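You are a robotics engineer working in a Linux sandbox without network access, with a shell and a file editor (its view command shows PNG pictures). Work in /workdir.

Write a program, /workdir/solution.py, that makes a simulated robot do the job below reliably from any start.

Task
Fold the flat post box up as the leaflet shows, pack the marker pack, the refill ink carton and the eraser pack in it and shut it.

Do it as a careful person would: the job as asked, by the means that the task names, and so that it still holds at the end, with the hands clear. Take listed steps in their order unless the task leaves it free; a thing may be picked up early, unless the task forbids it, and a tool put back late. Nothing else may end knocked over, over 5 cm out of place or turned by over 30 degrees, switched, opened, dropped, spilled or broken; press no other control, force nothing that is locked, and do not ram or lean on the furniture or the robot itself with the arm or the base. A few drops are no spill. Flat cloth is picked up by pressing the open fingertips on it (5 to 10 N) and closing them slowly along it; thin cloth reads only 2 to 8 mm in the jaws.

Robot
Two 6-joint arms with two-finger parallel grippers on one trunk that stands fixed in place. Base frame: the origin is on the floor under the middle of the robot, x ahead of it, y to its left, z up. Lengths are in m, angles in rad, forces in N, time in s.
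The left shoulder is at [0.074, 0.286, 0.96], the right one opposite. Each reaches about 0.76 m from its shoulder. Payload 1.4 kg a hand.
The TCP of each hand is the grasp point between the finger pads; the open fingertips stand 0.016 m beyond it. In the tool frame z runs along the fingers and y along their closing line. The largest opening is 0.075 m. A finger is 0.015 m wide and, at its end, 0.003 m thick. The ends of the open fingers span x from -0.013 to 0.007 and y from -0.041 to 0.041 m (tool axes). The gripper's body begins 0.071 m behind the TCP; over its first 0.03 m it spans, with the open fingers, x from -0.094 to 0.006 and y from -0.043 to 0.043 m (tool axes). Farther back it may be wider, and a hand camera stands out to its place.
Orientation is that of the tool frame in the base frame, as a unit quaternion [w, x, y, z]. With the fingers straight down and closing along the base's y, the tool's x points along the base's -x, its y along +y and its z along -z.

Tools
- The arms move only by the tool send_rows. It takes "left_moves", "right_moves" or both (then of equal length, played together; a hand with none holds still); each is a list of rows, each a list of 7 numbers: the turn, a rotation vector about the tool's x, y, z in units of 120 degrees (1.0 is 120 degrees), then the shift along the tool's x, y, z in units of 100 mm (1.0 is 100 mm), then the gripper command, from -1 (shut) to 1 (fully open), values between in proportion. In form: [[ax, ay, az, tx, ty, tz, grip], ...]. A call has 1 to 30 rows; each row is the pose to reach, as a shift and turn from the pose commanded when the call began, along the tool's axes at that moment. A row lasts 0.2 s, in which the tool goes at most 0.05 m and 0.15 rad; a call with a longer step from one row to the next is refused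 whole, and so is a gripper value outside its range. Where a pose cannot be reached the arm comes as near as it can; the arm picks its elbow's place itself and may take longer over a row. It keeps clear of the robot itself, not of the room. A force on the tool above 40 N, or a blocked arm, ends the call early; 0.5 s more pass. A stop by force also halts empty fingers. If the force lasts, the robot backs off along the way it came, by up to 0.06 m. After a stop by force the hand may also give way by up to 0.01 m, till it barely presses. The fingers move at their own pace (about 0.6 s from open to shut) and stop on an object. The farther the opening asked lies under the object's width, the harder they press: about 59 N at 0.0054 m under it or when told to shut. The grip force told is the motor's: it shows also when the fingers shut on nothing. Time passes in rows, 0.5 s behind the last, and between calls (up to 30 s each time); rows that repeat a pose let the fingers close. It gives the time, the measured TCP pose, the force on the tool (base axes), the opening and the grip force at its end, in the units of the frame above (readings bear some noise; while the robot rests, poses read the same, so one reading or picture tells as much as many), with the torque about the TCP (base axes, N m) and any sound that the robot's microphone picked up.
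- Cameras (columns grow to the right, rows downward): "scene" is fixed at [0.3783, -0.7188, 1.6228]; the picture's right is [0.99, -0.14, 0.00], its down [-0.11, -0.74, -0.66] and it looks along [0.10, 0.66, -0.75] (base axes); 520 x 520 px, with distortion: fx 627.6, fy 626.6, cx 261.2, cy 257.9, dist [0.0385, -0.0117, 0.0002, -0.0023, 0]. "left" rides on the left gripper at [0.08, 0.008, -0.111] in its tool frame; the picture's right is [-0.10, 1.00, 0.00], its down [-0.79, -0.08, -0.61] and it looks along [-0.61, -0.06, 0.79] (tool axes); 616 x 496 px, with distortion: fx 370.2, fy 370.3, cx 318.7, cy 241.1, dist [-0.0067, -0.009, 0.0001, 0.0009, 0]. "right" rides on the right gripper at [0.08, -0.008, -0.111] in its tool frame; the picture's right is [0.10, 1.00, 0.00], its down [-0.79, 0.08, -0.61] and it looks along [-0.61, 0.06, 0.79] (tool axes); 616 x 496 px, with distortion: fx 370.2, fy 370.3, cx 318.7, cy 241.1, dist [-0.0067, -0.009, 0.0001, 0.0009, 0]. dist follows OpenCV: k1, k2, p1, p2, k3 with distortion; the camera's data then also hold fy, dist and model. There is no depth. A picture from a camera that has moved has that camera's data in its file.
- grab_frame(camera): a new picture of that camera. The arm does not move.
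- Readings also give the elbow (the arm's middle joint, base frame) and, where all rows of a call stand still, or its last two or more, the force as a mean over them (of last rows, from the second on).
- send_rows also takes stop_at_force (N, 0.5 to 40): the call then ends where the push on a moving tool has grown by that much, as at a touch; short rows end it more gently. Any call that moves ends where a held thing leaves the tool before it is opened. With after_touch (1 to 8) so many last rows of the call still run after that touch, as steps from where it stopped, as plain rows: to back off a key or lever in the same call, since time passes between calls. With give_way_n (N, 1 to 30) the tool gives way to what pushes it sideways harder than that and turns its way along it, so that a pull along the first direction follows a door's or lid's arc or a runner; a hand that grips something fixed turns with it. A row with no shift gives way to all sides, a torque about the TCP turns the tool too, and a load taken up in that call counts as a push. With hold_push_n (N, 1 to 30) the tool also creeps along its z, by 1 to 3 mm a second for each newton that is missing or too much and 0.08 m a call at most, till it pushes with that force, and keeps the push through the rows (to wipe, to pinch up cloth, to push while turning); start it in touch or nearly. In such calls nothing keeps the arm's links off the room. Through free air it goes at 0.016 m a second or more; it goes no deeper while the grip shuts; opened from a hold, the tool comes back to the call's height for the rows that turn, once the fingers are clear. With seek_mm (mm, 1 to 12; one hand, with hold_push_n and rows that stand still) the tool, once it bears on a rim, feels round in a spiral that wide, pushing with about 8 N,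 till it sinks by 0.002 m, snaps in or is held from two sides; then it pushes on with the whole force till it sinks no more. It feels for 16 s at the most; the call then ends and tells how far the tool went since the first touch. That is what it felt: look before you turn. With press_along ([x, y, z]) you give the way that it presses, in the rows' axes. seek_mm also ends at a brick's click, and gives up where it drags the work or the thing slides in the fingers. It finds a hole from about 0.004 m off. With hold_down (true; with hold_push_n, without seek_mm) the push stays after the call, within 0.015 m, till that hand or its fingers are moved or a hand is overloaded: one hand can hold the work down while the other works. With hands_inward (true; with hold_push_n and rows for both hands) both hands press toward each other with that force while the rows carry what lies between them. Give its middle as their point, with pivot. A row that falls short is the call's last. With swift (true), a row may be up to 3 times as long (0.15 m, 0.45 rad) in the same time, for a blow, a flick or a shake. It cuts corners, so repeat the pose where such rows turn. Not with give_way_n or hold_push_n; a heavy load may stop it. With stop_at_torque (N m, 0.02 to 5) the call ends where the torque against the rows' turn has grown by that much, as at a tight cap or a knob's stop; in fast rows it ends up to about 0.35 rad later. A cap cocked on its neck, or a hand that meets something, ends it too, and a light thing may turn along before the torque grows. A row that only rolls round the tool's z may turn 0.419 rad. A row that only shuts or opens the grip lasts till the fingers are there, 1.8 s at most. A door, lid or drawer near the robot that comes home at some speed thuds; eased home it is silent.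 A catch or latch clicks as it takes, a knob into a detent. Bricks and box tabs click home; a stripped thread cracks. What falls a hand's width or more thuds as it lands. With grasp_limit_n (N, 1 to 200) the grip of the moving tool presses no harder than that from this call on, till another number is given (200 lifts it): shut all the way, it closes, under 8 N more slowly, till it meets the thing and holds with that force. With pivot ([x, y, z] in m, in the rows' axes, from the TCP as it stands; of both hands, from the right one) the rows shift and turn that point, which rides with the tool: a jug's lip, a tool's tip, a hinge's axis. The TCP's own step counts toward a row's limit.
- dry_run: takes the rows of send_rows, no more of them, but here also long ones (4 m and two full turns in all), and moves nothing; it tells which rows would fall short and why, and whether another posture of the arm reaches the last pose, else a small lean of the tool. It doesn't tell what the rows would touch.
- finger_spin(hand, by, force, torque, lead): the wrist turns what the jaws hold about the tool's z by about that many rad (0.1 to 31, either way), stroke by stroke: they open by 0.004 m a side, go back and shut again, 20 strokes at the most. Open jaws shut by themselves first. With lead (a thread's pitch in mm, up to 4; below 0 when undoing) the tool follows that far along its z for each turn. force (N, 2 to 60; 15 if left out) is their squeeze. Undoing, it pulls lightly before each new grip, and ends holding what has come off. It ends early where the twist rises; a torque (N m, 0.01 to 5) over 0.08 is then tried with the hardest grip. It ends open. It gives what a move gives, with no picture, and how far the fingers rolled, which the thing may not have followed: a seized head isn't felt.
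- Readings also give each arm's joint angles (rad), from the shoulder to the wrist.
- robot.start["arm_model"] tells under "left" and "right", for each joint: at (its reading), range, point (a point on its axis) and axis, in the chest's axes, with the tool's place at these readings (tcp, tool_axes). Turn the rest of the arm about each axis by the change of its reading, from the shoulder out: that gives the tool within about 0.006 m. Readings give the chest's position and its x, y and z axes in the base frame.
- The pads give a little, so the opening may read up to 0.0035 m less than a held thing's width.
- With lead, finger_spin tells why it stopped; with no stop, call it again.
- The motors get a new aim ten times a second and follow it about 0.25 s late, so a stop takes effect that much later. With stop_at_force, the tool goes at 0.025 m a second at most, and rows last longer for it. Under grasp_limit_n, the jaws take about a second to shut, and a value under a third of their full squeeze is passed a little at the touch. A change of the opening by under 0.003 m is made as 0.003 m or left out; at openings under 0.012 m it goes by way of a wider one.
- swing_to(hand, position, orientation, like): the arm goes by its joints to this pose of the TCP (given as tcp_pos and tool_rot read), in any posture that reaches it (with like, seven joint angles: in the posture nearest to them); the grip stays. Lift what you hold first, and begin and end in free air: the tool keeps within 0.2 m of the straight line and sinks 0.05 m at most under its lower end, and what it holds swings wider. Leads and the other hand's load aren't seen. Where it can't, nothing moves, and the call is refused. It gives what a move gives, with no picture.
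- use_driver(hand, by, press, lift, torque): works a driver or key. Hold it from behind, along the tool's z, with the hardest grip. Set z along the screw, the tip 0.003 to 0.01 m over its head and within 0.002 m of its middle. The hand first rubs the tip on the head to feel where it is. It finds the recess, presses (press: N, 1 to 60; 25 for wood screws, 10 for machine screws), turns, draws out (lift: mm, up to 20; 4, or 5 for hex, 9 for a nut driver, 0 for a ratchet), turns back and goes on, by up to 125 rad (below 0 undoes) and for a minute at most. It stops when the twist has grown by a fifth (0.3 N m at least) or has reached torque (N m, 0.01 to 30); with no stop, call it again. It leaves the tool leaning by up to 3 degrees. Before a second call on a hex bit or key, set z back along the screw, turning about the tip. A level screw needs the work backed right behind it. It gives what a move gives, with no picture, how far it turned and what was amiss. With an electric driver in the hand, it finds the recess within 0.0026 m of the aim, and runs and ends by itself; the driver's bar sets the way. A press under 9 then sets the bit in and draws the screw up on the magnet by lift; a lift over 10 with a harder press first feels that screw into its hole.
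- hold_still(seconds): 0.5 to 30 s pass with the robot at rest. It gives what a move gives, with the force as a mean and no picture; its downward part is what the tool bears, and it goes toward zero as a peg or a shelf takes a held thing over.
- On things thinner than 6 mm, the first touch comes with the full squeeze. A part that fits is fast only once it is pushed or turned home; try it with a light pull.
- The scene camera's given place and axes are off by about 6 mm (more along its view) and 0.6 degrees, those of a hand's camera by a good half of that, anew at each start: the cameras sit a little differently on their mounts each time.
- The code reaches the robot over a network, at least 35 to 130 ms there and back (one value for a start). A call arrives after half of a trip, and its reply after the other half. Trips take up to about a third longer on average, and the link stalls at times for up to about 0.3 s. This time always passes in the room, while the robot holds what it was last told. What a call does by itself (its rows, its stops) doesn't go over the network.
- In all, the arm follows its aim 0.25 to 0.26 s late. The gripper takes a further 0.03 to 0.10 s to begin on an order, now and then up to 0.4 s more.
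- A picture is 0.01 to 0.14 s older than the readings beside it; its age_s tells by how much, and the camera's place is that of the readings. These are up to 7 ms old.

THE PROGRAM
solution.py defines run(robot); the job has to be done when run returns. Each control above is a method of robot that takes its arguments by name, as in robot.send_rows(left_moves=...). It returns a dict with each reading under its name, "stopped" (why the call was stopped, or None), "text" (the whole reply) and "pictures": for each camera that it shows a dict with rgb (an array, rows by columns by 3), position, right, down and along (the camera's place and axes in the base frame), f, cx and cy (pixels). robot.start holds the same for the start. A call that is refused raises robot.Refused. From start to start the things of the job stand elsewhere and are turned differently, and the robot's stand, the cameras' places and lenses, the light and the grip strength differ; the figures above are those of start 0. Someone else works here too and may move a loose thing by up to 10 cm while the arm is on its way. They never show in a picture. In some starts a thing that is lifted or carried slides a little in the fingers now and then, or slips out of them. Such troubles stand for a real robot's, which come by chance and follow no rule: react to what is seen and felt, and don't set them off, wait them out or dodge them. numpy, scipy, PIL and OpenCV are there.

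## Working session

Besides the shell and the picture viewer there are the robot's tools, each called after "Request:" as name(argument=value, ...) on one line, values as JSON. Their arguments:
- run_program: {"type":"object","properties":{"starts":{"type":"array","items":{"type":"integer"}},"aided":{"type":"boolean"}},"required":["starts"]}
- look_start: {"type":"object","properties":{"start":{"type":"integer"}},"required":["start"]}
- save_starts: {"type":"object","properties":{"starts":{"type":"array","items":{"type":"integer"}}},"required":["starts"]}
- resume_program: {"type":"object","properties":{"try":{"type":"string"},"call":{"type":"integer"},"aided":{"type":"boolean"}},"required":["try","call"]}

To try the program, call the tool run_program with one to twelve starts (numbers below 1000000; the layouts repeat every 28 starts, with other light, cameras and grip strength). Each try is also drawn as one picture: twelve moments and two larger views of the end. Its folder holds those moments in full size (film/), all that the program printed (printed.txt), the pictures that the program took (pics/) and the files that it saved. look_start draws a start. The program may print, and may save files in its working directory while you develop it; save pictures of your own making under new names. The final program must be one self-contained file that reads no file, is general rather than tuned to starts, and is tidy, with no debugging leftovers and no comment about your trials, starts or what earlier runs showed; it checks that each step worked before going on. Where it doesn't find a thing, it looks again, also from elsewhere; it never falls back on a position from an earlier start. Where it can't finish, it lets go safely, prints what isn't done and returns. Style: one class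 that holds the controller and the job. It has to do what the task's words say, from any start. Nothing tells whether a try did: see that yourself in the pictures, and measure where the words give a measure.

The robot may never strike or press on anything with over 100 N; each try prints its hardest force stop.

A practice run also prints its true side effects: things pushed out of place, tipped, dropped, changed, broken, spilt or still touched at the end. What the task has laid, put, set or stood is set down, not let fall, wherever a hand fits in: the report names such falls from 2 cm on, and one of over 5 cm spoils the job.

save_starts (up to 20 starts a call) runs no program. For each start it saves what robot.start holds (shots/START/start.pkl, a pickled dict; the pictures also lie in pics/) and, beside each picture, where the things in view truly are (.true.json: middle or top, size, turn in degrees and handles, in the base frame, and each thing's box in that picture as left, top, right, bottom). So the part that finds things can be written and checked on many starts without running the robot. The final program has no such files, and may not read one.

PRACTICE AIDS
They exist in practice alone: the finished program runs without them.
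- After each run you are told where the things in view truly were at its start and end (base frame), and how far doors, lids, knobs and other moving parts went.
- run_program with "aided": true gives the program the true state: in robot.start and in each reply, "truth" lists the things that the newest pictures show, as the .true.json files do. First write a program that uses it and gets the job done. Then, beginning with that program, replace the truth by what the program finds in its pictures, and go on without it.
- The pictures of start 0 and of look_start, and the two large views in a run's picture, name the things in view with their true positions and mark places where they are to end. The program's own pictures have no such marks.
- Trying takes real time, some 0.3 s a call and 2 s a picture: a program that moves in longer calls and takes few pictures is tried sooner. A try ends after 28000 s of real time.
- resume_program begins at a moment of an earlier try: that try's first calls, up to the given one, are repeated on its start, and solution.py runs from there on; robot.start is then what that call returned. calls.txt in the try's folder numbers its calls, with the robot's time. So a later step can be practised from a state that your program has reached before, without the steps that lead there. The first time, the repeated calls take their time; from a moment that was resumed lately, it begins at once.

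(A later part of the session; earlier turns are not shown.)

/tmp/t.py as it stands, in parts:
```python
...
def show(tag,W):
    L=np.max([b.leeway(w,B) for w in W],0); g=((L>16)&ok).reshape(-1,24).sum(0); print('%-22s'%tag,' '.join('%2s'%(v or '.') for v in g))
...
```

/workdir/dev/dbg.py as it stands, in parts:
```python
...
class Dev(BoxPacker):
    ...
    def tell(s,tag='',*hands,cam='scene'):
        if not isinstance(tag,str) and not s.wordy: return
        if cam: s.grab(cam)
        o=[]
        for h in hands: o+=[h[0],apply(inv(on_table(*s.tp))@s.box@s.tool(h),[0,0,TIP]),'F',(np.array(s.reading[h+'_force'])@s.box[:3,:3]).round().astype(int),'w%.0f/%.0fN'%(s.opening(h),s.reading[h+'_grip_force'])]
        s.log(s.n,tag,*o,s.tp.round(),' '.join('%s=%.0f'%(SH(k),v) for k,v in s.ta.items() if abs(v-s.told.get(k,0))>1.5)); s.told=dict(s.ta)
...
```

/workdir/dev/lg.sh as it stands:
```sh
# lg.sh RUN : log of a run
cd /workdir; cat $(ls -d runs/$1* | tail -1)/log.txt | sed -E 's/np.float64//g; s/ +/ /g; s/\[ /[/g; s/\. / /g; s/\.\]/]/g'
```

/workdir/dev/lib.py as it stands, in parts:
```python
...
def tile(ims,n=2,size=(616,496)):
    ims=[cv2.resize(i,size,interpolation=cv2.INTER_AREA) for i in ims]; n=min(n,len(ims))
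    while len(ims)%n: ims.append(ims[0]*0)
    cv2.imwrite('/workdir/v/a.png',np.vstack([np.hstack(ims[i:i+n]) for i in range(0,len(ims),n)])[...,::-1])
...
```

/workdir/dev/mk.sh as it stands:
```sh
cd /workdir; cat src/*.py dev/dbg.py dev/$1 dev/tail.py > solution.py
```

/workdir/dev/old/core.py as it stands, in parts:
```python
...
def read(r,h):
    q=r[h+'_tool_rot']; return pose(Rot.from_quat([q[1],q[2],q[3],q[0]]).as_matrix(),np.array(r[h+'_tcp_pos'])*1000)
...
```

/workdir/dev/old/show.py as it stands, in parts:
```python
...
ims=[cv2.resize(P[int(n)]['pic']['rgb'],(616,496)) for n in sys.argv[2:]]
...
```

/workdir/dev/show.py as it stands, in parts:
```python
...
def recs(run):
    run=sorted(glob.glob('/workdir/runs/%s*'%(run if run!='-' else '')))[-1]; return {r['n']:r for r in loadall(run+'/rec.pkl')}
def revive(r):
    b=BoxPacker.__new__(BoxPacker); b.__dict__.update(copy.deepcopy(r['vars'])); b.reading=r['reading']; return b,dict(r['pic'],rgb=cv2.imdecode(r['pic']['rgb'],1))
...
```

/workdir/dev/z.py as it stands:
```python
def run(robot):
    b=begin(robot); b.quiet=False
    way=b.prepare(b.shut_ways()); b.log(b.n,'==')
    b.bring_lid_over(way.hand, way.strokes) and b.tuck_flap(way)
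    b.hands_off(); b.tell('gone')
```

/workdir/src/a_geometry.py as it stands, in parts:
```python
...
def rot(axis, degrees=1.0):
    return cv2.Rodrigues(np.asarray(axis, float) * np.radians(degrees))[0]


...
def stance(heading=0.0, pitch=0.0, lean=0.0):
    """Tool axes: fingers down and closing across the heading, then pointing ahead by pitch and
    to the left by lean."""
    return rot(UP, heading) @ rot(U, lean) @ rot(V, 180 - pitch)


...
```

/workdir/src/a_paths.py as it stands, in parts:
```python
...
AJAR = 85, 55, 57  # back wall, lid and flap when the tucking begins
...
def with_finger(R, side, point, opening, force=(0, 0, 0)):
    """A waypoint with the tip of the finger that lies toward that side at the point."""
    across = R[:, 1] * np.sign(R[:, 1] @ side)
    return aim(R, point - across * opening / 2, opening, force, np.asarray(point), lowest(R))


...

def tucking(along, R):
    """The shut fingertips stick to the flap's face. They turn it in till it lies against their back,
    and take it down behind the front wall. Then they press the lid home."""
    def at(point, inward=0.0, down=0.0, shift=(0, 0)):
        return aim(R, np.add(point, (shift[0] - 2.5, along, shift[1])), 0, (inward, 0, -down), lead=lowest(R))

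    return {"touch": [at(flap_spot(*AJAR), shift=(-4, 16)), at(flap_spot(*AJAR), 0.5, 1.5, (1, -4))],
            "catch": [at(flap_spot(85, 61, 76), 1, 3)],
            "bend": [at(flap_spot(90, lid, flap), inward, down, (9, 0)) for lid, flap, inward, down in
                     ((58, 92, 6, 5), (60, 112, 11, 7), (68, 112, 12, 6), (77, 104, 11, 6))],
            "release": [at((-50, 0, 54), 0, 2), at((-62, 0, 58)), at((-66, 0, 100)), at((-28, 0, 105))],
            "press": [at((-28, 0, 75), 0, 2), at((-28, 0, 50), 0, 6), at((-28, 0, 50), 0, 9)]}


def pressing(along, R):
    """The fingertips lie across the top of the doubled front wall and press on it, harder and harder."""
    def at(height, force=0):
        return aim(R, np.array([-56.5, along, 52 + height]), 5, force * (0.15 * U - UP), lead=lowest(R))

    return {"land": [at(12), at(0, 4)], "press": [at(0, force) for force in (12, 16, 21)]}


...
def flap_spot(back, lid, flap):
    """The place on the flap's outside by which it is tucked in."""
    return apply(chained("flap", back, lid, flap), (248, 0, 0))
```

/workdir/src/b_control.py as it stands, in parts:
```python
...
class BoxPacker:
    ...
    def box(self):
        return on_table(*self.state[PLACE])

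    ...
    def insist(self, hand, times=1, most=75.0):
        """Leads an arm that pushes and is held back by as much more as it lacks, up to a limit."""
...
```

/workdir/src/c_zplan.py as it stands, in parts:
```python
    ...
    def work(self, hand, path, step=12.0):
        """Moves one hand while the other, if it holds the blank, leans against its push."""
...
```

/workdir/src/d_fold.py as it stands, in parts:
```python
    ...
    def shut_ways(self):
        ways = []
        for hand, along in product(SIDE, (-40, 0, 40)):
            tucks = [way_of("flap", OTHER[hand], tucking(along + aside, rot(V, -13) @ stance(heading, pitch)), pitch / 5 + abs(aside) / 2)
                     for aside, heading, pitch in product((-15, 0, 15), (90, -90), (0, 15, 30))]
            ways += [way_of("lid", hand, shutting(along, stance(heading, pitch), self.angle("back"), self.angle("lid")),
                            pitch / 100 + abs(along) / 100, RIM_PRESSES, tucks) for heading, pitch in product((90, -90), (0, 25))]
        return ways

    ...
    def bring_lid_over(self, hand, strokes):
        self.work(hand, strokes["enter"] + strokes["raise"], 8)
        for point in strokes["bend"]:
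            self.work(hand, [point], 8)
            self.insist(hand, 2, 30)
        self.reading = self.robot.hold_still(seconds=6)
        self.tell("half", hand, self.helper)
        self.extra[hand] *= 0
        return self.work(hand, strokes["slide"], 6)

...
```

```bash
cd /workdir && cat src/e_pack.py dev/dbg.py dev/tail.py dev/x.py; sh dev/mk.sh z.py
```

```text
    # ------------------------------------------------------------ packing

    def best_pick(self, name, hand, pitch):
        """The strokes that pick one of the goods up with the least lean, and the room that they have."""
        frame, now, rated = self.lying(self.goods[name]), self.box @ self.tool(hand), []
        for heading, lean in product((0, 180), (0, -8, 8, -16, 16)):
            strokes = picking(name, stance(heading, pitch, lean))
            poses = frame @ [strokes[key][0][0] for key in ("grip", "lift", "view")]
            room = 300 * solve(hand, poses, np.radians(self.state[ERRORS[hand]][:6]))[1].min() - 10
            rated.append((min(room, 20) - abs(lean) / 2 + 3 * poses[0, :3, 0] @ now[:3, 0], room, strokes))
        return max(rated, key=itemgetter(0))[1:]

    def pack_ways(self, name):
        rooms = {(hand, pitch): self.best_pick(name, hand, pitch)[0] for hand, pitch in product(SIDE, (8, 22, 38))}
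        return [way_of(name, hand, placing(name, stance(heading, pitch)), pitch / 50)
                for (hand, pitch), heading in product(rooms, (90, -90)) if rooms[hand, pitch] >= min(12, max(rooms.values()))]

    def pick(self, name, hand, pitch):
        """Follows one of the goods till it lies right under the hand, and lifts it."""
        for _ in range(4):
            place = self.goods[name]
            view = self.best_pick(name, hand, pitch)[1]["view"][0]
            if not self.travel(hand, view, self.lying(place)) or not self.spot(name, self.grab(hand)):
                return False
            if np.hypot(*(self.goods[name] - place)[:2]) < 7:
                break
        strokes, frame = self.best_pick(name, hand, pitch)[1], self.lying(self.goods[name])
        reached = self.move({hand: strokes["reach"]}, 8, frame)
        self.limit_grip(hand, GRIP_FORCE)
        self.tell("reach %s" % apply(inv(frame) @ self.box, self.fingertips(hand)), cam=hand)
        self.load = apply(inv(strokes["grip"][0][0]), CORNERS * np.add(GOODS[name], 10) - 5 * UP)[np.array(FACES)]
        return reached and self.move({hand: strokes["grip"] + strokes["lift"]}, 12, frame) and self.holds(name, hand)

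    def holds(self, name, hand):
        return GOODS[name][2] - 6 < self.opening(hand) < GOODS[name][1] + 4

    def inside(self, name):
        """Whether one of the goods lies in the box and leaves room for the wings and the flap."""
        corners = apply(inv(self.box) @ self.lying(self.goods[name]), CORNERS * GOODS[name])
        return (np.abs(corners[:, :2] - (5, 0)) < (62, 95)).all()

    def pack(self, way):
        name, hand, strokes = way[:3]
        held = self.pick(name, hand, np.degrees(np.arccos(-strokes["lower"][0][0][2, 2])))
        if held:
            for height in (40, 60, 50):
                if self.approach(hand, strokes, height):
                    break
                self.look("scene")
            held = self.holds(name, hand) and self.move({hand: strokes["lower"]}, 7) and self.holds(name, hand)
            self.tell("lower", hand, cam=hand)
            self.move({hand: strokes["release"]}, 9)
        else:
            self.retreat(hand)
        self.load = ()
        self.settle(hand)
        self.limit_grip(hand)
        if not held:
            return self.seek(name)
        self.refind()
        self.packed = {good for good in self.packed | {name} if not self.spot(good, self.picture) or self.inside(good)}

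    def pack_goods(self):
        for name in [*GOODS] * 3:
            if name not in self.packed:
                self.hands_off()
                self.seek(name)
                self.repeat([name], self.pack_ways, self.pack, lambda good, _: good in self.packed)

    # ------------------------------------------------------------ the job

    def stand_clear(self):
        for hand in SIDE:
            if hand != self.helper and self.fingertips(hand)[2] < 55:
                self.retreat(hand)
        self.hands_off()
        for hand in [*SIDE] * 2:
            self.park(hand)

    def run(self):
        steps = {"finding the flat box": self.survey, "folding the walls": self.fold_walls,
                 "folding the lid's flap and wings": self.fold_lid, "packing the goods": self.pack_goods,
                 "shutting the box": self.shut}
        try:
            for what in list(steps):
                steps[what]()
                del steps[what]
            print("The box is folded, packed and shut.")
        except (RuntimeError, self.robot.Refused) as trouble:
            print(f"Stopped: {trouble}. Not done: {', '.join(steps)}.")
        finally:
            self.stand_clear()


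def run(robot):
    BoxPacker(robot).run()

import pickle, copy, glob, time
np.set_printoptions(precision=1, suppress=True, linewidth=200)
TN={'inner wall':'inner','wall top':'top','front wall':'front','back wall':'back','left lid wing':'left wing','right lid wing':'right wing','lid flap':'flap'}
SH=lambda n:''.join(w[0] for w in n.split()) if ' ' in n else n
def true_state(truth):
    T={TN.get(t['name'][14:],t['name'][14:]):t for t in truth if t['name'].startswith('flat post box')}; ang={k:t['now'] for k,t in T.items() if k in HINGES}
    if '' not in T: return None,ang
    b=T['']; PP=panel_poses([ang.get(h,0) for h in HINGES]); A=[[0,0,1.4]]; Q=[np.array(b['centre'])*1000]
    for k in ang:
        if 'ear' not in k and 'wing' not in k and all(h in ang for h in HINGES if carries(h,k)): A.append(apply(PP[NAMES.index(k)],PANELS[k][1])); Q.append(np.array(T[k]['pivot'])*1000)
    A,Q=np.array(A),np.array(Q); a,q=A-A.mean(0),Q-Q.mean(0); y=np.radians(b['yaw']+90)
    yaw=np.degrees(np.arctan2((a[:,0]*q[:,1]-a[:,1]*q[:,0]).sum()+3000*np.sin(y),(a[:,:2]*q[:,:2]).sum()+3000*np.cos(y))); p=Q.mean(0)-rot(UP,yaw)@A.mean(0); ang['tilt']=b['tilt']
    return np.array([p[0],p[1],yaw]),ang
class Tap:
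    """counts calls, keeps the truth"""
    def __init__(s,robot,b): s.r=robot; s.b=b; s.start=robot.start; s.Refused=getattr(robot,'Refused',KeyError)
    def __getattr__(s,k):
        def f(**a):
            r=getattr(s.r,k)(**a); s.b.n+=1; s.b.took(r)
            ex=[l[:110] for l in r.get('text','').split('\n') if l and (not l.startswith(('left','right','chest','time:')) or 'reach' in l) and 'stops so far' not in l]
            if r.get('stopped') and not ex: ex=[str(r['stopped'])[:100]]
            if k_ok(k) and ex: s.b.log('  ##',s.b.n,ex)
            return r
        k_ok=lambda k:k!='grab_frame'
        return f
class Dev(BoxPacker):
    wordy=False; picture=None; load=(); guesses=(); clicks=0; told={}; cheat=False; quiet=False
    def __init__(s,robot):
        s.n=0; s.tp=None; s.ta={}; s.truth=None; s.f=open('log.txt','w'); s.rec=open('rec.pkl','wb'); s.sf=open('state.pkl','wb'); st=robot.start
        if st['time']>0.5:
            s.robot=Tap(robot,s); s.reading=st
            for f in sorted(glob.glob('/workdir/runs/*/state.pkl'))[::-1]:
                S=[x for x in loadall(f) if 'q' in x and abs(x['time']-st['time'])<8 and max(np.abs(s.read_joints(h)-x['q'][h]).max() for h in SIDE)<.006]
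                if S: x=min(S[::-1],key=lambda x:round(abs(x['time']-st['time']),1)); s.__dict__.update(x['vars']); s.n=len([l for l in open(f[:-9]+'calls.txt') if float(l.split()[1])<=st['time']+.01]) if 'pictures' in st else s.n; s.log('resumed',f[14:-10],s.n); s.upgrade(); break
            else: raise Exception('NO STATE')
        else: BoxPacker.__init__(s,Tap(robot,s))
        s.took(st)
    def upgrade(s):
        if 'extra' not in s.__dict__: s.extra={h:np.zeros(6) for h in SIDE}
        if s.hold is None: s.helper=None
        elif isinstance(s.hold[0],str): s.helper,s.hold=s.hold[0],Hold((*s.hold[1],CARD),s.hold[2],20,0)
    def vars(s): return {k:v for k,v in s.__dict__.items() if k not in('robot','reading','f','rec','sf','truth','picture')}
    def mark(s): pickle.dump(dict(time=s.reading['time'],q={h:s.read_joints(h) for h in SIDE},vars=s.vars()),s.sf); s.sf.flush()
    def log(s,*a): print(*a,file=s.f,flush=True)
    def took(s,r):
        if r.get('truth'):
            s.truth=r['truth']; p,a=true_state(r['truth']); s.ta.update(a); s.fresh=a
            if p is not None: s.tp=p
    def play(s,tracks):
        r=BoxPacker.play(s,tracks); s.mark(); return r
    def grab(s,camera):
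        p=BoxPacker.grab(s,camera); q=dict(p); q['rgb']=cv2.imencode('.png',p['rgb'])[1]
        pickle.dump(dict(n=s.n,pic=q,truth=s.truth,vars=s.vars(),reading={k:v for k,v in s.reading.items() if k not in('pictures','arm_model','truth')}),s.rec); s.rec.flush(); return p
    def spot(s,k,p):
        ok=BoxPacker.spot(s,k,p); t=[t for t in s.truth or [] if t['name']==k]; o=[]
        if t:
            P=np.r_[np.array(t[0]['centre'][:2])*1000,t[0]['yaw']]; q=apply(inv(on_table(*s.tp)),np.array(t[0]['centre'])*1000)
            if ok: e=s.goods[k]-P; e[2]=wrap(2*e[2])/2; o=[e.round()]
            if np.abs(q).max()<120: o+=['in',q.round(),round(wrap(2*(P[2]-s.tp[2]-90))/2),t[0].get('tilt')]
        s.log(s.n,'spot',k[:6],p['camera'][0],*([] if ok else ['FAILED']),*o); return ok
    def refind(s,*g): s.log(s.n,'REFIND'); BoxPacker.refind(s,*g)
    def look(s,camera,*g):
        sd0=np.sqrt(np.diag(s.doubt))[FOLDS]+[9*bool(g and h in g[0]) for h in HINGES]; s.match=0; ok=BoxPacker.look(s,camera,*g); p=s.picture; sd=np.sqrt(np.diag(s.doubt))[FOLDS]; fr=getattr(s,'fresh',{})
        e=s.state[PLACE]-s.tp if s.tp is not None else s.state[PLACE].copy(); e[2]=wrap(e[2])
        txt=' '.join('%s=%.0f%s%s'%(SH(h),s.angle(h),'?' if d>4 else '','(%.0f)'%fr[h] if h in fr else '') for h,d0,d in zip(HINGES,sd0,sd) if d0>4 or abs(s.angle(h)-fr.get(h,s.angle(h)))>5)
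        if not s.quiet or not ok or txt or np.abs(e).max()>5 or s.match<.6: s.log(s.n,'look',p['camera'][0],'%.2f'%s.match,'' if ok else 'FAILED',e.round(),txt)
        if s.cheat:
            for h in HINGES:
                if h in fr and abs(s.angle(h)-fr[h])>4: s.expect(h,fr[h],1)
            if np.abs(e).max()>4: s.expect_place(1,s.tp)
        s.mark(); return ok
    def tell(s,tag='',*hands,cam='scene'):
        if not isinstance(tag,str) and not s.wordy: return
        if cam: s.grab(cam)
        o=[]
        for h in hands: o+=[h[0],apply(inv(on_table(*s.tp))@s.box@s.tool(h),[0,0,TIP]),'F',(np.array(s.reading[h+'_force'])@s.box[:3,:3]).round().astype(int),'w%.0f/%.0fN'%(s.opening(h),s.reading[h+'_grip_force'])]
        s.log(s.n,tag,*o,s.tp.round(),' '.join('%s=%.0f'%(SH(k),v) for k,v in s.ta.items() if abs(v-s.told.get(k,0))>1.5)); s.told=dict(s.ta)
def loadall(f):
    out=[]; f=open(f,'rb')
    while 1:
        try: out.append(pickle.load(f))
        except Exception: return out
def begin(robot):
    b=Dev(robot); b.quiet=True
    global print
    print=lambda *a,**k: builtins.print(*a,**k) if k else b.log(*a)
    return b
def stage(b,names,ways,do):
    names=list(names)
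    while names:
        W=[ways(n) for n in names]; name,hand,st=b.prepare(sum(W,[]),W); b.log(b.n,'==',name); do(name,hand,st); names.remove(name)
def steps(b,h,tag,path,cam='scene',each=False):
    for p in ([[w] for w in path] if each else [path]): b.move({h:p}); b.tell(tag,h,cam=cam)
import builtins, traceback
Hold.__module__='builtins'; builtins.Hold=Hold

_run=run
def run(robot):
    try: _run(robot)
    except Exception as e:
        with open('log.txt','a') as f: print('CRASH',repr(e)[:300],[(t.name,t.lineno) for t in traceback.extract_tb(e.__traceback__)][-5:],file=f)
def run(robot):
    b=begin(robot)
    if b.n: Dev.survey=lambda s:0
    b.run()
```

Request:
resume_program(try="080_start1", call=593, aided=true)

```text
start 1: the program ran to its end; ended at 1307 s after 52 calls; force stops 0; side effects: post box lid is still touched; picture: runs/081_start1/film.png
truly, at the start (base frame, m): flat post box middle [0.452, 0.174, 0.741], turned -29.0 degrees; marker pack middle [0.534, -0.295, 0.758], turned 175.0 degrees; flat post box inside top [0.453, 0.175, 0.743], turned -29.0 degrees; refill ink carton middle [0.565, -0.213, 0.76], turned 168.0 degrees; eraser pack middle [0.545, -0.13, 0.757], turned 180.0 degrees; flat post box left front ear middle [0.309, 0.153, 0.741], turned to -0.0 degrees (shut 90.0, open 0.0); flat post box wall top middle [0.397, 0.075, 0.741], turned to -0.0 degrees (shut 90.0, open 0.0); flat post box inner wall middle [0.384, 0.051, 0.741], turned to -0.0 degrees (shut 90.0, open 0.0); flat post box front wall middle [0.41, 0.099, 0.741], turned to -0.0 degrees (shut 90.0, open 0.0); flat post box left side middle [0.351, 0.23, 0.741], turned to 0.0 degrees (shut 90.0, open 0.0); flat post box right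 front ear middle [0.511, 0.041, 0.741], turned to -0.0 degrees (shut 90.0, open 0.0); flat post box left back ear middle [0.392, 0.304, 0.741], turned to 0.0 degrees (shut 90.0, open 0.0); flat post box back wall middle [0.494, 0.249, 0.741], turned to -0.0 degrees (shut 90.0, open 0.0); flat post box right side middle [0.553, 0.118, 0.741], turned to 0.0 degrees (shut 90.0, open 0.0); flat post box right back ear middle [0.594, 0.192, 0.741], turned to 0.0 degrees (shut 90.0, open 0.0); flat post box left lid wing middle [0.442, 0.372, 0.741], turned to 0.0 degrees (shut 90.0, open 0.0)
truly, at the end (base frame, m): flat post box middle [0.41, 0.011, 0.741], turned 8.0 degrees; marker pack middle [0.406, 0.041, 0.752], turned -172.0 degrees; flat post box inside top [0.41, 0.013, 0.743], turned 8.0 degrees; refill ink carton middle [0.382, -0.009, 0.754], turned -171.0 degrees; eraser pack middle [0.462, 0.001, 0.751], turned -171.0 degrees; flat post box lid middle [0.399, 0.091, 0.839], turned to 38.3 degrees (shut 90.0, open 0.0); flat post box back wall middle [0.399, 0.085, 0.762], turned to 58.5 degrees (shut 90.0, open 0.0); flat post box left back ear middle [0.337, 0.061, 0.766], turned to 87.2 degrees (shut 90.0, open 0.0); flat post box lid flap middle [0.402, 0.065, 0.9], turned to 67.4 degrees (shut 90.0, open 0.0); flat post box right back ear middle [0.466, 0.079, 0.766], turned to 87.4 degrees (shut 90.0, open 0.0); flat post box right lid wing middle [0.486, 0.085, 0.839], turned to 94.4 degrees (shut 90.0, open 0.0); flat post box right side middle [0.501, 0.025, 0.766], turned to 89.6 degrees (shut 90.0, open 0.0); flat post box wall top middle [0.418, -0.047, 0.79], turned to 81.6 degrees (shut 90.0, open 0.0); flat post box inner wall middle [0.418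, -0.043, 0.767], turned to 97.5 degrees (shut 90.0, open 0.0); flat post box right front ear middle [0.48, -0.037, 0.766], turned to 89.6 degrees (shut 90.0, open 0.0); goods work board middle [0.545, -0.211, 0.744], turned 173.0 degrees
truly, parts that move: flat post box left front ear turns from 90 (shut) to 0 (open) degrees: -0 at the start, -44.5 to 161.1 on the way, 90 at the end; flat post box wall top turns from 90 (shut) to 0 (open) degrees: -0 at the start, -0.1 to 96.9 on the way, 81.6 at the end; flat post box inner wall turns from 90 (shut) to 0 (open) degrees: -0 at the start, -2.7 to 108.6 on the way, 97.5 at the end; flat post box front wall turns from 90 (shut) to 0 (open) degrees: -0 at the start, -0.9 to 92.4 on the way, 89.5 at the end; flat post box left side turns from 90 (shut) to 0 (open) degrees: 0 at the start, 0 to 151.3 on the way, 89.4 at the end; flat post box right front ear turns from 90 (shut) to 0 (open) degrees: -0 at the start, -30.3 to 161.3 on the way, 89.6 at the end; flat post box left back ear turns from 90 (shut) to 0 (open) degrees: 0 at the start, -44.5 to 161.2 on the way, 87.2 at the end; flat post box back wall turns from 90 (shut) to 0 (open) degrees: -0 at the start, -0.5 to 90.5 on the way, 58.5 at the end
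```

```bash
cd /workdir && sh dev/lg.sh 081
```

```text
resumed 080_start1 593
way lid left [-0.6 -0 -0.8]
595 look l 0.54 [-2 -2 -0] 
596 ==
604 half l [33 4 77.6] F [5 3 4] w0/41N r [-52.5 4.7 52.7] F [-2 -1 17] w8/0N [412 25 102] lbe=90 back=90 rbe=90 lid=52
606 slid l [27.8 5.5 83.6] F [4 5 1] w0/40N r [-53.4 4.8 51.8] F [-1 3 16] w8/0N [412 25 102] 
608 free l [28.4 5.2 83.9] F [5 3 1] w0/40N r [-88.4 3.2 108 ] F [0 6 -3] w8/0N [412 24 102] 
610 look r 0.50 [-4 1 -2] flap=56(57) rbe=83(90)
613 touch r [-50.1 3.7 114.8] F [-2 -1 4] w0/42N [412 23 103] flap=64
615 catch r [-50.3 3.7 93.9] F [-1 -1 4] w0/43N [412 23 102] back=88 flap=79 lid=60
617 fence l [74.5 4.6 -0.2] F [3 -3 22] w0/41N r [-50.6 3.7 93.7] F [-1 0 4] w0/42N [412 23 102] 
621 tuck r [-41.7 1.8 85.4] F [-2 3 0] w0/42N [410 26 101] flap=102
625 tuck r [-23.2 0.3 84.3] F [0 1 5] w0/43N [410 26 101] flap=122 lid=47
629 tuck r [-16.5 4.2 68 ] F [-1 4 1] w0/42N [412 16 100] back=74 flap=85 lid=39
633 tuck r [-20.1 3.2 51.6] F [0 1 3] w0/42N [412 16 100] flap=101 lid=44
635 off r [-20.6 -7.3 106.1] F [-4 5 0] w0/43N [410 12 98] back=69 flap=68 lid=41
639 home r [-32.2 15.6 20.3] F [-1 2 -2] w0/43N [410 12 98] 
642 end r [-20.6 -7.5 143.6] F [0 0 -4] w0/42N [410 12 98] 
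645 gone [410 11 98] back=58 lid=38
```

View /workdir/runs/081_start1/film.png

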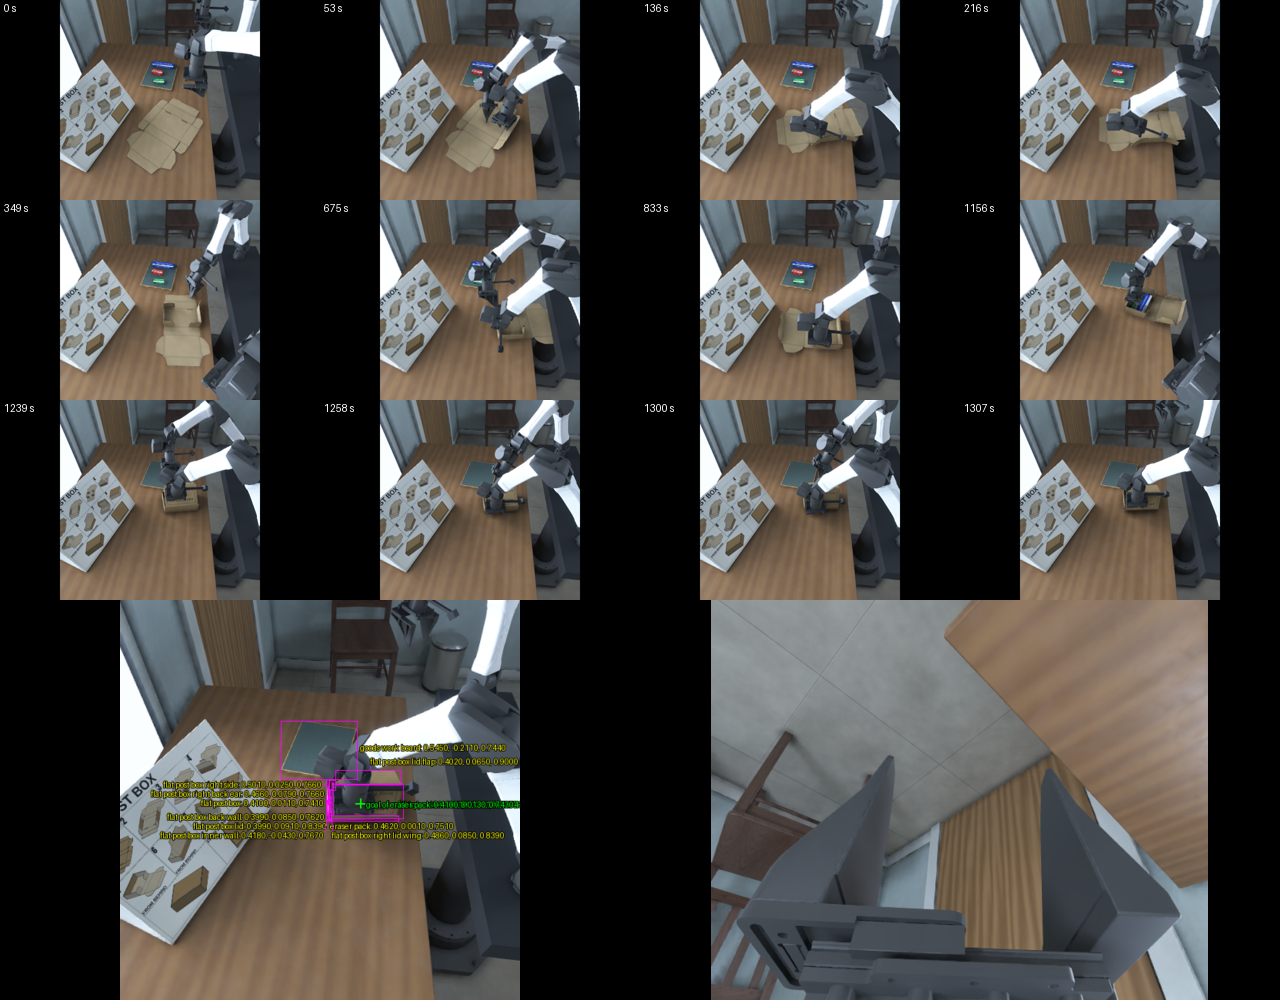

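```bash
cd /workdir && cat dev/show.py && sed -n 1,140p src/a_geometry.py
```

```text
"""show.py run n [n ...] : tiles recorded pictures (n+ : with overlay before the fit) into v/a.png"""
exec(open('/workdir/dev/lib.py').read())
def recs(run):
    run=sorted(glob.glob('/workdir/runs/%s*'%(run if run!='-' else '')))[-1]; return {r['n']:r for r in loadall(run+'/rec.pkl')}
def revive(r):
    b=BoxPacker.__new__(BoxPacker); b.__dict__.update(copy.deepcopy(r['vars'])); b.reading=r['reading']; return b,dict(r['pic'],rgb=cv2.imdecode(r['pic']['rgb'],1))
if __name__=='__main__' and sys.argv[0].endswith('show.py'):
    P=recs(sys.argv[1]); ims=[]
    if len(sys.argv)<3: print(*['%d%s'%(n,r['pic']['camera'][0]) for n,r in P.items()])
    for a in sys.argv[2:]:
        b,p=revive(P[int(a.rstrip('+f'))])
        if a[-1]=='f': b.fit(p)
        ims.append(overlay(b,p) if a[-1] in '+f' else p['rgb'])
    if ims: tile(ims,2 if len(ims)<5 else 3,(616,496) if len(ims)<3 else (462,372))
"""Folds a flat post box, packs three goods in it and shuts it.

Lengths are in mm, hinge angles in degrees, joint angles in rad and forces in N. The box frame
has its origin on the table under the middle of the base: u runs toward the lid, v to the left.
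"""
import re
from collections import namedtuple
from functools import partial
from itertools import product
from operator import itemgetter

import cv2
import numpy as np
from scipy.ndimage import binary_fill_holes, binary_opening, distance_transform_edt
from scipy.optimize import least_squares
from scipy.spatial.transform import Rotation

U, V, UP = np.eye(3)
TABLE = 740.0


# ---------------------------------------------------------------- rigid motions

def unit(v):
    return v / np.linalg.norm(v, axis=-1, keepdims=True)


def dot(a, b):
    return (a * b).sum(-1)


def rot(axis, degrees=1.0):
    return cv2.Rodrigues(np.asarray(axis, float) * np.radians(degrees))[0]


def turn_of(R):
    """Rotation vector in degrees."""
    return np.degrees(Rotation.from_matrix(R[:3, :3]).as_rotvec())


def pose(R=np.eye(3), p=(0, 0, 0)):
    T = np.eye(4)
    T[:3, :3], T[:3, 3] = R, p
    return T


def inv(T):
    return pose(T[:3, :3].T, -T[:3, :3].T @ T[:3, 3])


def apply(T, points):
    return np.asarray(points, float) @ T[:3, :3].T + T[:3, 3]


def about(point, axis, degrees):
    """Turns round a line; degrees may be an array."""
    angle, X = np.radians(degrees)[..., None, None], np.zeros((4, 4))
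    X[:3, :3] = [[0, -axis[2], axis[1]], [axis[2], 0, -axis[0]], [-axis[1], axis[0], 0]]
    X[:3, 3] = -X[:3, :3] @ point
    return np.eye(4) + np.sin(angle) * X + (1 - np.cos(angle)) * (X @ X)


def blend(A, B, share):
    return pose(A[:3, :3] @ rot(turn_of(inv(A) @ B), share), A[:3, 3] + (B - A)[:3, 3] * share)


def on_table(x, y, heading):
    T = about(UP, UP, heading)
    T[..., 0, 3], T[..., 1, 3], T[..., 2, 3] = x, y, TABLE
    return T


def wrap(degrees):
    return (degrees + 180) % 360 - 180


# ---------------------------------------------------------------- the arms

SIDE = {"left": 1, "right": -1}
OTHER = {"left": "right", "right": "left"}
LOWEST = np.array([-2.58, -1.536, 0.035, -1.536, 0.035, -2.059])
HIGHEST = np.array([3.02, 2.059, 3.054, 1.536, 3.107, 2.059])
PARKED = np.array([-0.85, 0.15, 1.65, 1.2, 1.57, 0.0])
STIFFNESS = np.array([75, 75, 75, 36, 15, 11]) * 1000.0  # N mm / rad
DEAD_BAND = np.array([4.4, 16, 8.5, 10, 10.5, 7.5]) / 1000  # friction, as joint lag
DROOP = np.array([0, 2.5, 1, 0, 0, 0]) / 1000
OPEN = 75.0
TIP = 16.0  # the fingertips lie this far beyond the TCP
TOE, HEEL = 7.0, -6.0  # ends of the flat fingertip along the tool's x
FINGER = np.array([(-31, 0, -19), (HEEL, 0, TIP), (TOE, 0, TIP), (TOE, 2.7, TIP), (TOE, 7.5, -11),
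                   (TOE, 21.7, -45)])  # outline as the hand's own camera sees it
FINGER_BALLS = np.array([(0, 0, 2, 14), (-15, 0, -24, 24), (-55, 0, -48, 26), (-8, 0, -52, 24),
                         (-84, 0, -52, 18)], float)
BODY_BALLS = np.array([(-20, 0, -82, 40), (-68, 0, -82, 40), (-44, 0, -122, 33), (-44, 0, -166, 40),
                       (85, 0, -120, 22), (35, 0, -115, 14)], float)
LINK_RADII = np.array([43, 45, 42, 42, 48, 55, 45], float)
PLATFORM = np.array([(-20, 0, 878), (150, 400, 25)], float)  # middle and half size


def solve(hand, T, offsets=0.0):
    """Joint angles for tool poses, their distance from the limits, and points along the links."""
    s, x, z = SIDE[hand], T[..., :3, 0], T[..., :3, 2]
    base, upper, fore = np.array([60, 300 * s, 960.0]), 264.0, 252.24
    wrist = T[..., :3, 3] - 166.3 * z - 44 * x
    out = unit((wrist - base) * [1, 1, 0])

    def ray(angle):
        return out * np.sin(angle)[..., None] + UP * np.cos(angle)[..., None]

    pitch = np.arctan2(-z[..., 2], dot(z, out))
    far = dot(wrist - base, out) - 20 - 74 * np.cos(pitch)
    high = wrist[..., 2] - base[2] + 74 * np.sin(pitch)
    span = np.hypot(far, high)
    lift = np.arctan2(far, high) - np.arccos(
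        np.clip((upper ** 2 + span ** 2 - fore ** 2) / (2 * upper * span), -1, 1))
    bend = np.arccos(np.clip((span ** 2 - upper ** 2 - fore ** 2) / (2 * upper * fore), -1, 1))
    slope = lift + bend + 0.24017 - np.pi / 2
    q = np.stack([-s * np.arctan2(out[..., 1], out[..., 0]), lift, bend + 0.24017, pitch - slope,
                  np.pi / 2 + s * np.arcsin(np.clip(dot(z, np.cross(UP, out)), -1, 1)),
                  -s * np.arctan2(dot(np.cross(x, ray(pitch)), z), -dot(x, ray(pitch)))], -1)
    margin = np.minimum(np.minimum(q - offsets - LOWEST, HIGHEST - q + offsets).min(-1),
                        (upper + fore - 6 - span) / 180)
    elbow, joint = base + 20 * out + upper * ray(lift), wrist - 74 * ray(pitch + np.pi / 2)
    forearm = [joint + (elbow + 60 * ray(slope) - joint) * f for f in (0, 0.25, 0.5, 0.75)]
    links = [wrist + 60 * ray(pitch), *forearm, elbow, elbow - upper / 2 * ray(lift)]
    return q, margin, np.stack(links, -2)


def forward(hand, q):
    """Tool poses and Jacobians at these joint angles."""
    s, T, lines = SIDE[hand], np.eye(4), []
    places = [(60, 960), (80, 960), (80, 1224), (325, 1284), (399, 1284), (434.3, 1284)]
    angles = np.moveaxis(np.degrees(q) - [0, 0, 90, 0, 90, 0], -1, 0)
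    for (x, z), axis, angle in zip(places, (-s * UP, V, V, V, s * UP, -s * U), angles):
        T = T @ about((x, 300 * s, z), axis, angle)
        lines.append([T @ (x, 300 * s, z, 1), T @ (*axis, 0)])
    points, axes = np.moveaxis(lines, 0, -2)[..., :3]
    T = T @ pose(rot(V, 90), (565.3, 300 * s, 1240))
    return T, np.swapaxes(np.concatenate([np.cross(axes, T[..., None, :3, 3] - points), axes], -1), -1, -2)
```

```bash
cd /workdir && sed -n 140,260p src/a_geometry.py; cat > /tmp/crop.py <<'E'
import sys
sys.argv[0]='x'
exec(open('/workdir/dev/show.py').read())
P=recs(sys.argv[1]); ims=[]
for a in sys.argv[2:]:
    b,p=revive(P[int(a)])
    c=np.array(b.box[:3,3])/1000+[0,0,.07]-np.array(p['position']); z=c@p['along']; x=int(p['cx']+p['f']*(c@p['right'])/z); y=int(p['cy']+p['f']*(c@p['down'])/z)
    im=cv2.copyMakeBorder(p['rgb'],99,99,99,99,0)[y+99-75:y+99+65,x+99-85:x+99+85]
    ims.append(cv2.resize(im,(425,350),interpolation=cv2.INTER_CUBIC))
tile(ims,3,(425,350))
E
cp /tmp/crop.py dev/crop.py; python dev/crop.py 081 613 615 621 625 629 633
```

```text
def led(hand, T, force, offsets):
    """The poses that have to be commanded for the fingertips to exert these forces."""
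    q = solve(hand, T)[0] - offsets
    return forward(hand, q + (force[..., None] * forward(hand, q)[1][..., :3, :]).sum(-2) / STIFFNESS)[0]


def arm_balls(hand, T, opening, offsets=0.0):
    """Joint margin and balls (x, y, z, radius) that cover the fingers, the hand and the arm."""
    _, margin, links = solve(hand, T, offsets)
    local = np.vstack([FINGER_BALLS, FINGER_BALLS, BODY_BALLS])
    jaw = np.repeat([0.5, -0.5, 0], [len(FINGER_BALLS), len(FINGER_BALLS), len(BODY_BALLS)])
    middles = local[:, :3] @ np.swapaxes(T[..., :3, :3], -1, -2) + T[..., None, :3, 3]
    middles = middles + np.multiply.outer(opening, jaw)[..., None] * T[..., None, :3, 1]
    middles = np.concatenate([middles, links], -2)
    radii = np.broadcast_to(np.r_[local[:, 3], LINK_RADII], middles.shape[:-1])
    return margin, np.concatenate([middles, radii[..., None]], -1)


def gap(a, b):
    """Smallest distance between two sets of balls."""
    p, q = a[..., :3], b[..., :3]
    squares = dot(p, p)[..., :, None] + dot(q, q)[..., None, :] - 2 * p @ np.swapaxes(q, -1, -2)
    return (np.sqrt(np.abs(squares)) - a[..., :, None, 3] - b[..., None, :, 3]).min((-1, -2), initial=1000)


def off_body(balls):
    """How far the balls are outside the margin that the robot keeps round its platform."""
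    distances = np.linalg.norm(np.maximum(np.abs(balls[..., :3] - PLATFORM[0]) - PLATFORM[1], 0), axis=-1)
    return (distances - balls[..., 3]).min(-1) - 34


def stance(heading=0.0, pitch=0.0, lean=0.0):
    """Tool axes: fingers down and closing across the heading, then pointing ahead by pitch and
    to the left by lean."""
    return rot(UP, heading) @ rot(U, lean) @ rot(V, 180 - pitch)


def aim(R, point, opening, force=(0, 0, 0), at=None, lead=0.0):
    """A waypoint: the middle between the fingertips (or a spot that much nearer to their toes) is
    at the point and exerts the force, there or at another point."""
    T = pose(R, point - R @ [lead, 0, TIP])
    return T, np.r_[opening, force, np.cross((point if at is None else at) - T[:3, 3], force)]


def lowest(R):
    """Where the fingertip is lowest, between heel and toe."""
    return np.clip(-60 * R[2, 0], HEEL / 2, TOE)


def shifted(waypoint, shift=(0, 0, 0), opening=None):
    """The same waypoint moved along, without its force."""
    T, effort = waypoint
    return pose(p=shift) @ T, np.r_[effort[0] if opening is None else opening, np.zeros(6)]


# ---------------------------------------------------------------- the box

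CARD = 2.8


def cut_blank():
    """Name -> parent, point on the hinge, hinge axis and flat outline of each panel."""
    def mirror(points):
        return [(u, -v) for u, v in points[::-1]]

    def strip(parent, u, axis, *half):
        return parent, np.array([u, 0, CARD / 2]), axis, [*half, *mirror(half)]

    panels = {"base": strip(None, 0, V, (61.6, 91.5), (-61.6, 91.5)),
              "front": strip("base", -61.6, V, (-61.6, 92.8), (-109.6, 92.8)),
              "top": strip("front", -109.6, V, (-109.6, 89.2), (-116.5, 89.2)),
              "inner": strip("top", -116.5, V, (-116.5, 89.2), (-163.7, 86.3)),
              "back": strip("base", 61.6, -V, (109.6, 92), (61.6, 92)),
              "lid": strip("back", 109.6, -V, (222.8, 87.5), (109.6, 87.5)),
              "flap": strip("lid", 222.8, -V, (262.8, 71), (222.8, 82.5))}
    side = [(58.2, 91.5), (58.2, 139.8), (-58.3, 139.8), (-58.3, 91.5)]
    front_ear = [(-58.3, 94.6), (-58.3, 138.3), (-99.5, 138.3), (-119.3, 127.5), (-119.3, 94.6)]
    back_ear = [(113.5, 94.6), (113.5, 127.5), (94.5, 138.3), (58.2, 138.3), (58.2, 94.6)]
    wing = [(215.7, 87.5), (201, 127.6), (158, 127.6), (135, 114), (122, 103), (117.3, 95.5),
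            (115.3, 87.5)]
    for which, s in SIDE.items():
        for name, parent, u, v, axis, outline in (
                ("side", "base", 0, 91.5, s * U, side),
                ("front ear", which + " side", -58.3, 91.5, V, front_ear),
                ("back ear", which + " side", 58.2, 91.5, -V, back_ear),
                ("wing", "lid", 175, 86.8, s * U, wing)):
            panels[f"{which} {name}"] = (parent, np.array([u, v * s, CARD / 2]), axis,
                                         outline if s > 0 else mirror(outline))
    return panels


PANELS = cut_blank()
NAMES = list(PANELS)
HINGES = NAMES[1:]


def carries(hinge, panel):
    return panel is not None and (panel == hinge or carries(hinge, PANELS[panel][0]))


CARRIED = np.array([[carries(hinge, panel) for hinge in HINGES] for panel in NAMES])


def sample_edges():
    """Rows of panel number, u, v, outward direction and 'is a cut' along all edges of the blank."""
    def ring(points):
        return list(zip(points, points[1:] + points[:1]))

    edges = []
    for name, (_, _, _, outline) in PANELS.items():
        creases = [PANELS[h][1:3] for h in HINGES if name in (h, PANELS[h][0])]
        for a, b in ring(outline):
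            cut = not any(max(abs(np.cross([*end, 0] - point, axis)[2]) for end in (a, b)) < 1
                          for point, axis in creases)
            if name == "inner" and cut and a[0] == b[0]:
                edges += [(name, (a[0] - tab, v), (a[0] - tab, w), True) for v, w, tab in (
                    (86, 68, 0), (65, 35, 2.7), (32, -32, 0), (-35, -65, 2.7), (-68, -86, 0))]
            else:
                edges.append((name, a, b, cut))
```

View /workdir/v/a.png

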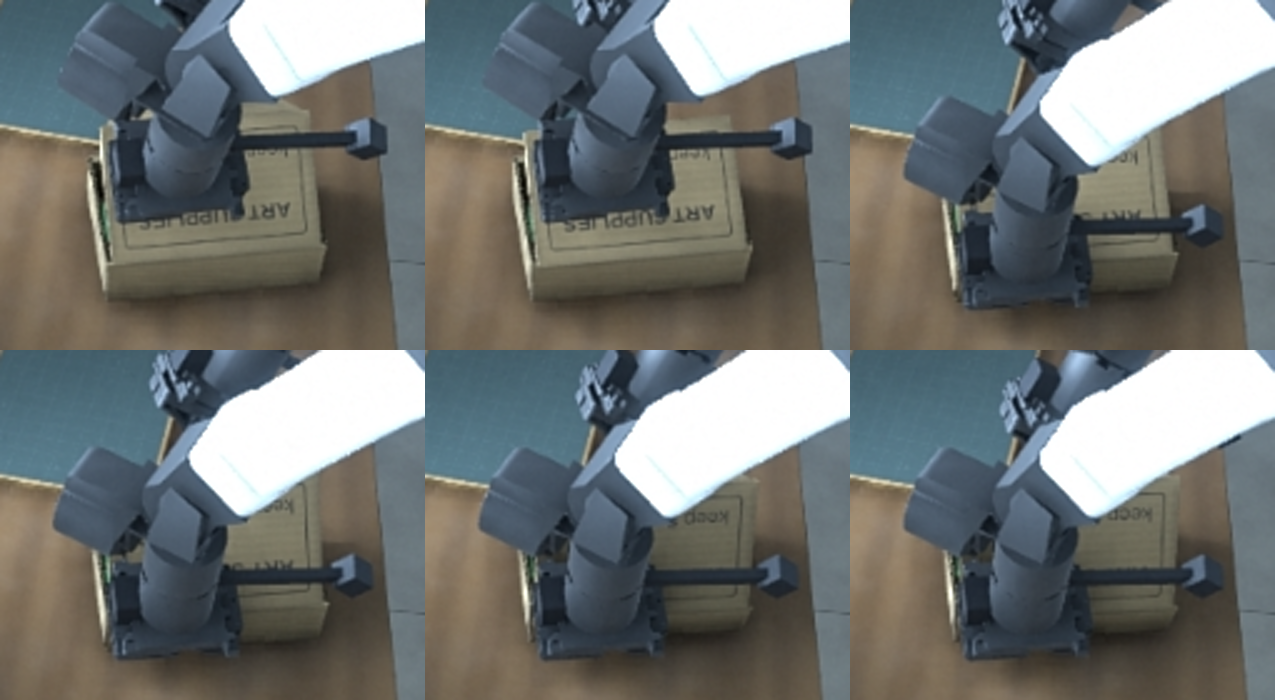

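```bash
cd /workdir && cat dev/ed.py && cat > /tmp/e.py <<'E'
exec(open('/workdir/dev/ed.py').read())
import re
s=open('src/a_paths.py').read()
a=s.index('def tucking('); b=s.index('def pressing(')
s=s[:a]+'''def tucking(along, R):
    """One fingertip turns the flap in till it lies against its pad, while the other keeps the lid down.
    The two take the flap down behind the front wall. Then they press the lid home."""
    def at(point, opening, inward=0.0, down=0.0, tilt=0.0):
        return with_finger(rot(V, -tilt) @ R, -U, point + along * V, opening, np.array([inward, 0, -down]))

    return {"touch": [at(flap_spot(*AJAR) + (-4, 0, 16), 24, tilt=12), at(flap_spot(*AJAR) + (1, 0, -4), 24, 0.5, 1.5, 12)],
            "catch": [at(flap_spot(85, 61, 76), 24, 1, 3, 12)],
            "bend": [at((-50, 0, 88), 45, 3, 4, 6), at((-44, 0, 84), 55, 6, 5), at((-38, 0, 81), 55, 9, 6)],
            "sink": [at((-41, 0, 72), 55, 9, 6), at((-45, 0, 62), 58, 8, 7), at((-56, 0, 55), 60, 0, 6)],
            "release": [at((-62, 0, 58), 60), at((-62, 0, 100), 60), at((-28, 0, 100), 0)],
            "press": [at((-28, 0, 75), 0, 0, 2), at((-28, 0, 50), 0, 0, 6), at((-28, 0, 50), 0, 0, 9)]}


'''+s[b:]
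open('src/a_paths.py','w').write(s)
s=open('src/d_fold.py').read()
s=s.replace('tucking(along + aside, rot(V, -13) @ stance(heading, pitch))','tucking(along + aside, stance(heading, pitch))')
s=s.replace('''        for point in strokes["bend"]:
            self.work(hand, [point], 5)
            self.insist(hand, 2, 30)
            self.tell("tuck", hand)
''','''        for point in strokes["bend"] + strokes["sink"]:
            self.work(hand, [point], 5)
            self.tell("tuck", hand)
            self.insist(hand, 2, 30)
            self.tell("tuck", hand)
''')
open('src/d_fold.py','w').write(s)
E
python /tmp/e.py; sh dev/mk.sh z.py; timeout 300 python dev/mock.py 080_start1 593 2>&1 | tail -40
```

```text
def sub(f,*pairs):
    f='/workdir/'+f; s=open(f).read()
    for a,b in zip(pairs[::2],pairs[1::2]):
        assert a in s,(f,a); s=s.replace(a,b)
    open(f,'w').write(s)
def put(f,text):
    """replaces (or appends) the functions/methods defined in text"""
    import re
    f='/workdir/'+f; s=open(f).read(); text=text.strip('\n')+'\n'; ind=re.match(' *',text).group()
    for part in re.split(r'(?m)^(?=%sdef )'%ind,text)[1:]:
        name=re.match(r' *def (\w+)',part).group(1); part=part.rstrip('\n')+'\n'; gap='\n' if ind else '\n\n'
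        m=re.search(r'(?m)^%sdef %s\(.*\n(?:\n*%s .*\n)*'%(ind,name,ind),s)
        s=s[:m.start()]+part+s[m.end():] if m else s.rstrip('\n')+'\n'+gap+part+gap
    open(f,'w').write(s)
def drop(f,*names):
    import re
    f='/workdir/'+f; s=open(f).read()
    for name in names:
        m=re.search(r'(?m)^( *)def %s\(.*\n(?:\n*\1 .*\n)*\n*'%name,s); s=s[:m.start()]+s[m.end():]
    open(f,'w').write(s)
resumed 081_start1 595
carry to [360. 123. 630.] left 3 125 
way lid right [-0.6  0.  -0.8] [-55.5   0. ] [ 0.7  0.  -0.7]
608 ==
call 621 arms gap 5
call 622 arms gap 15
 mock ok 630 calls 73.6 s
```

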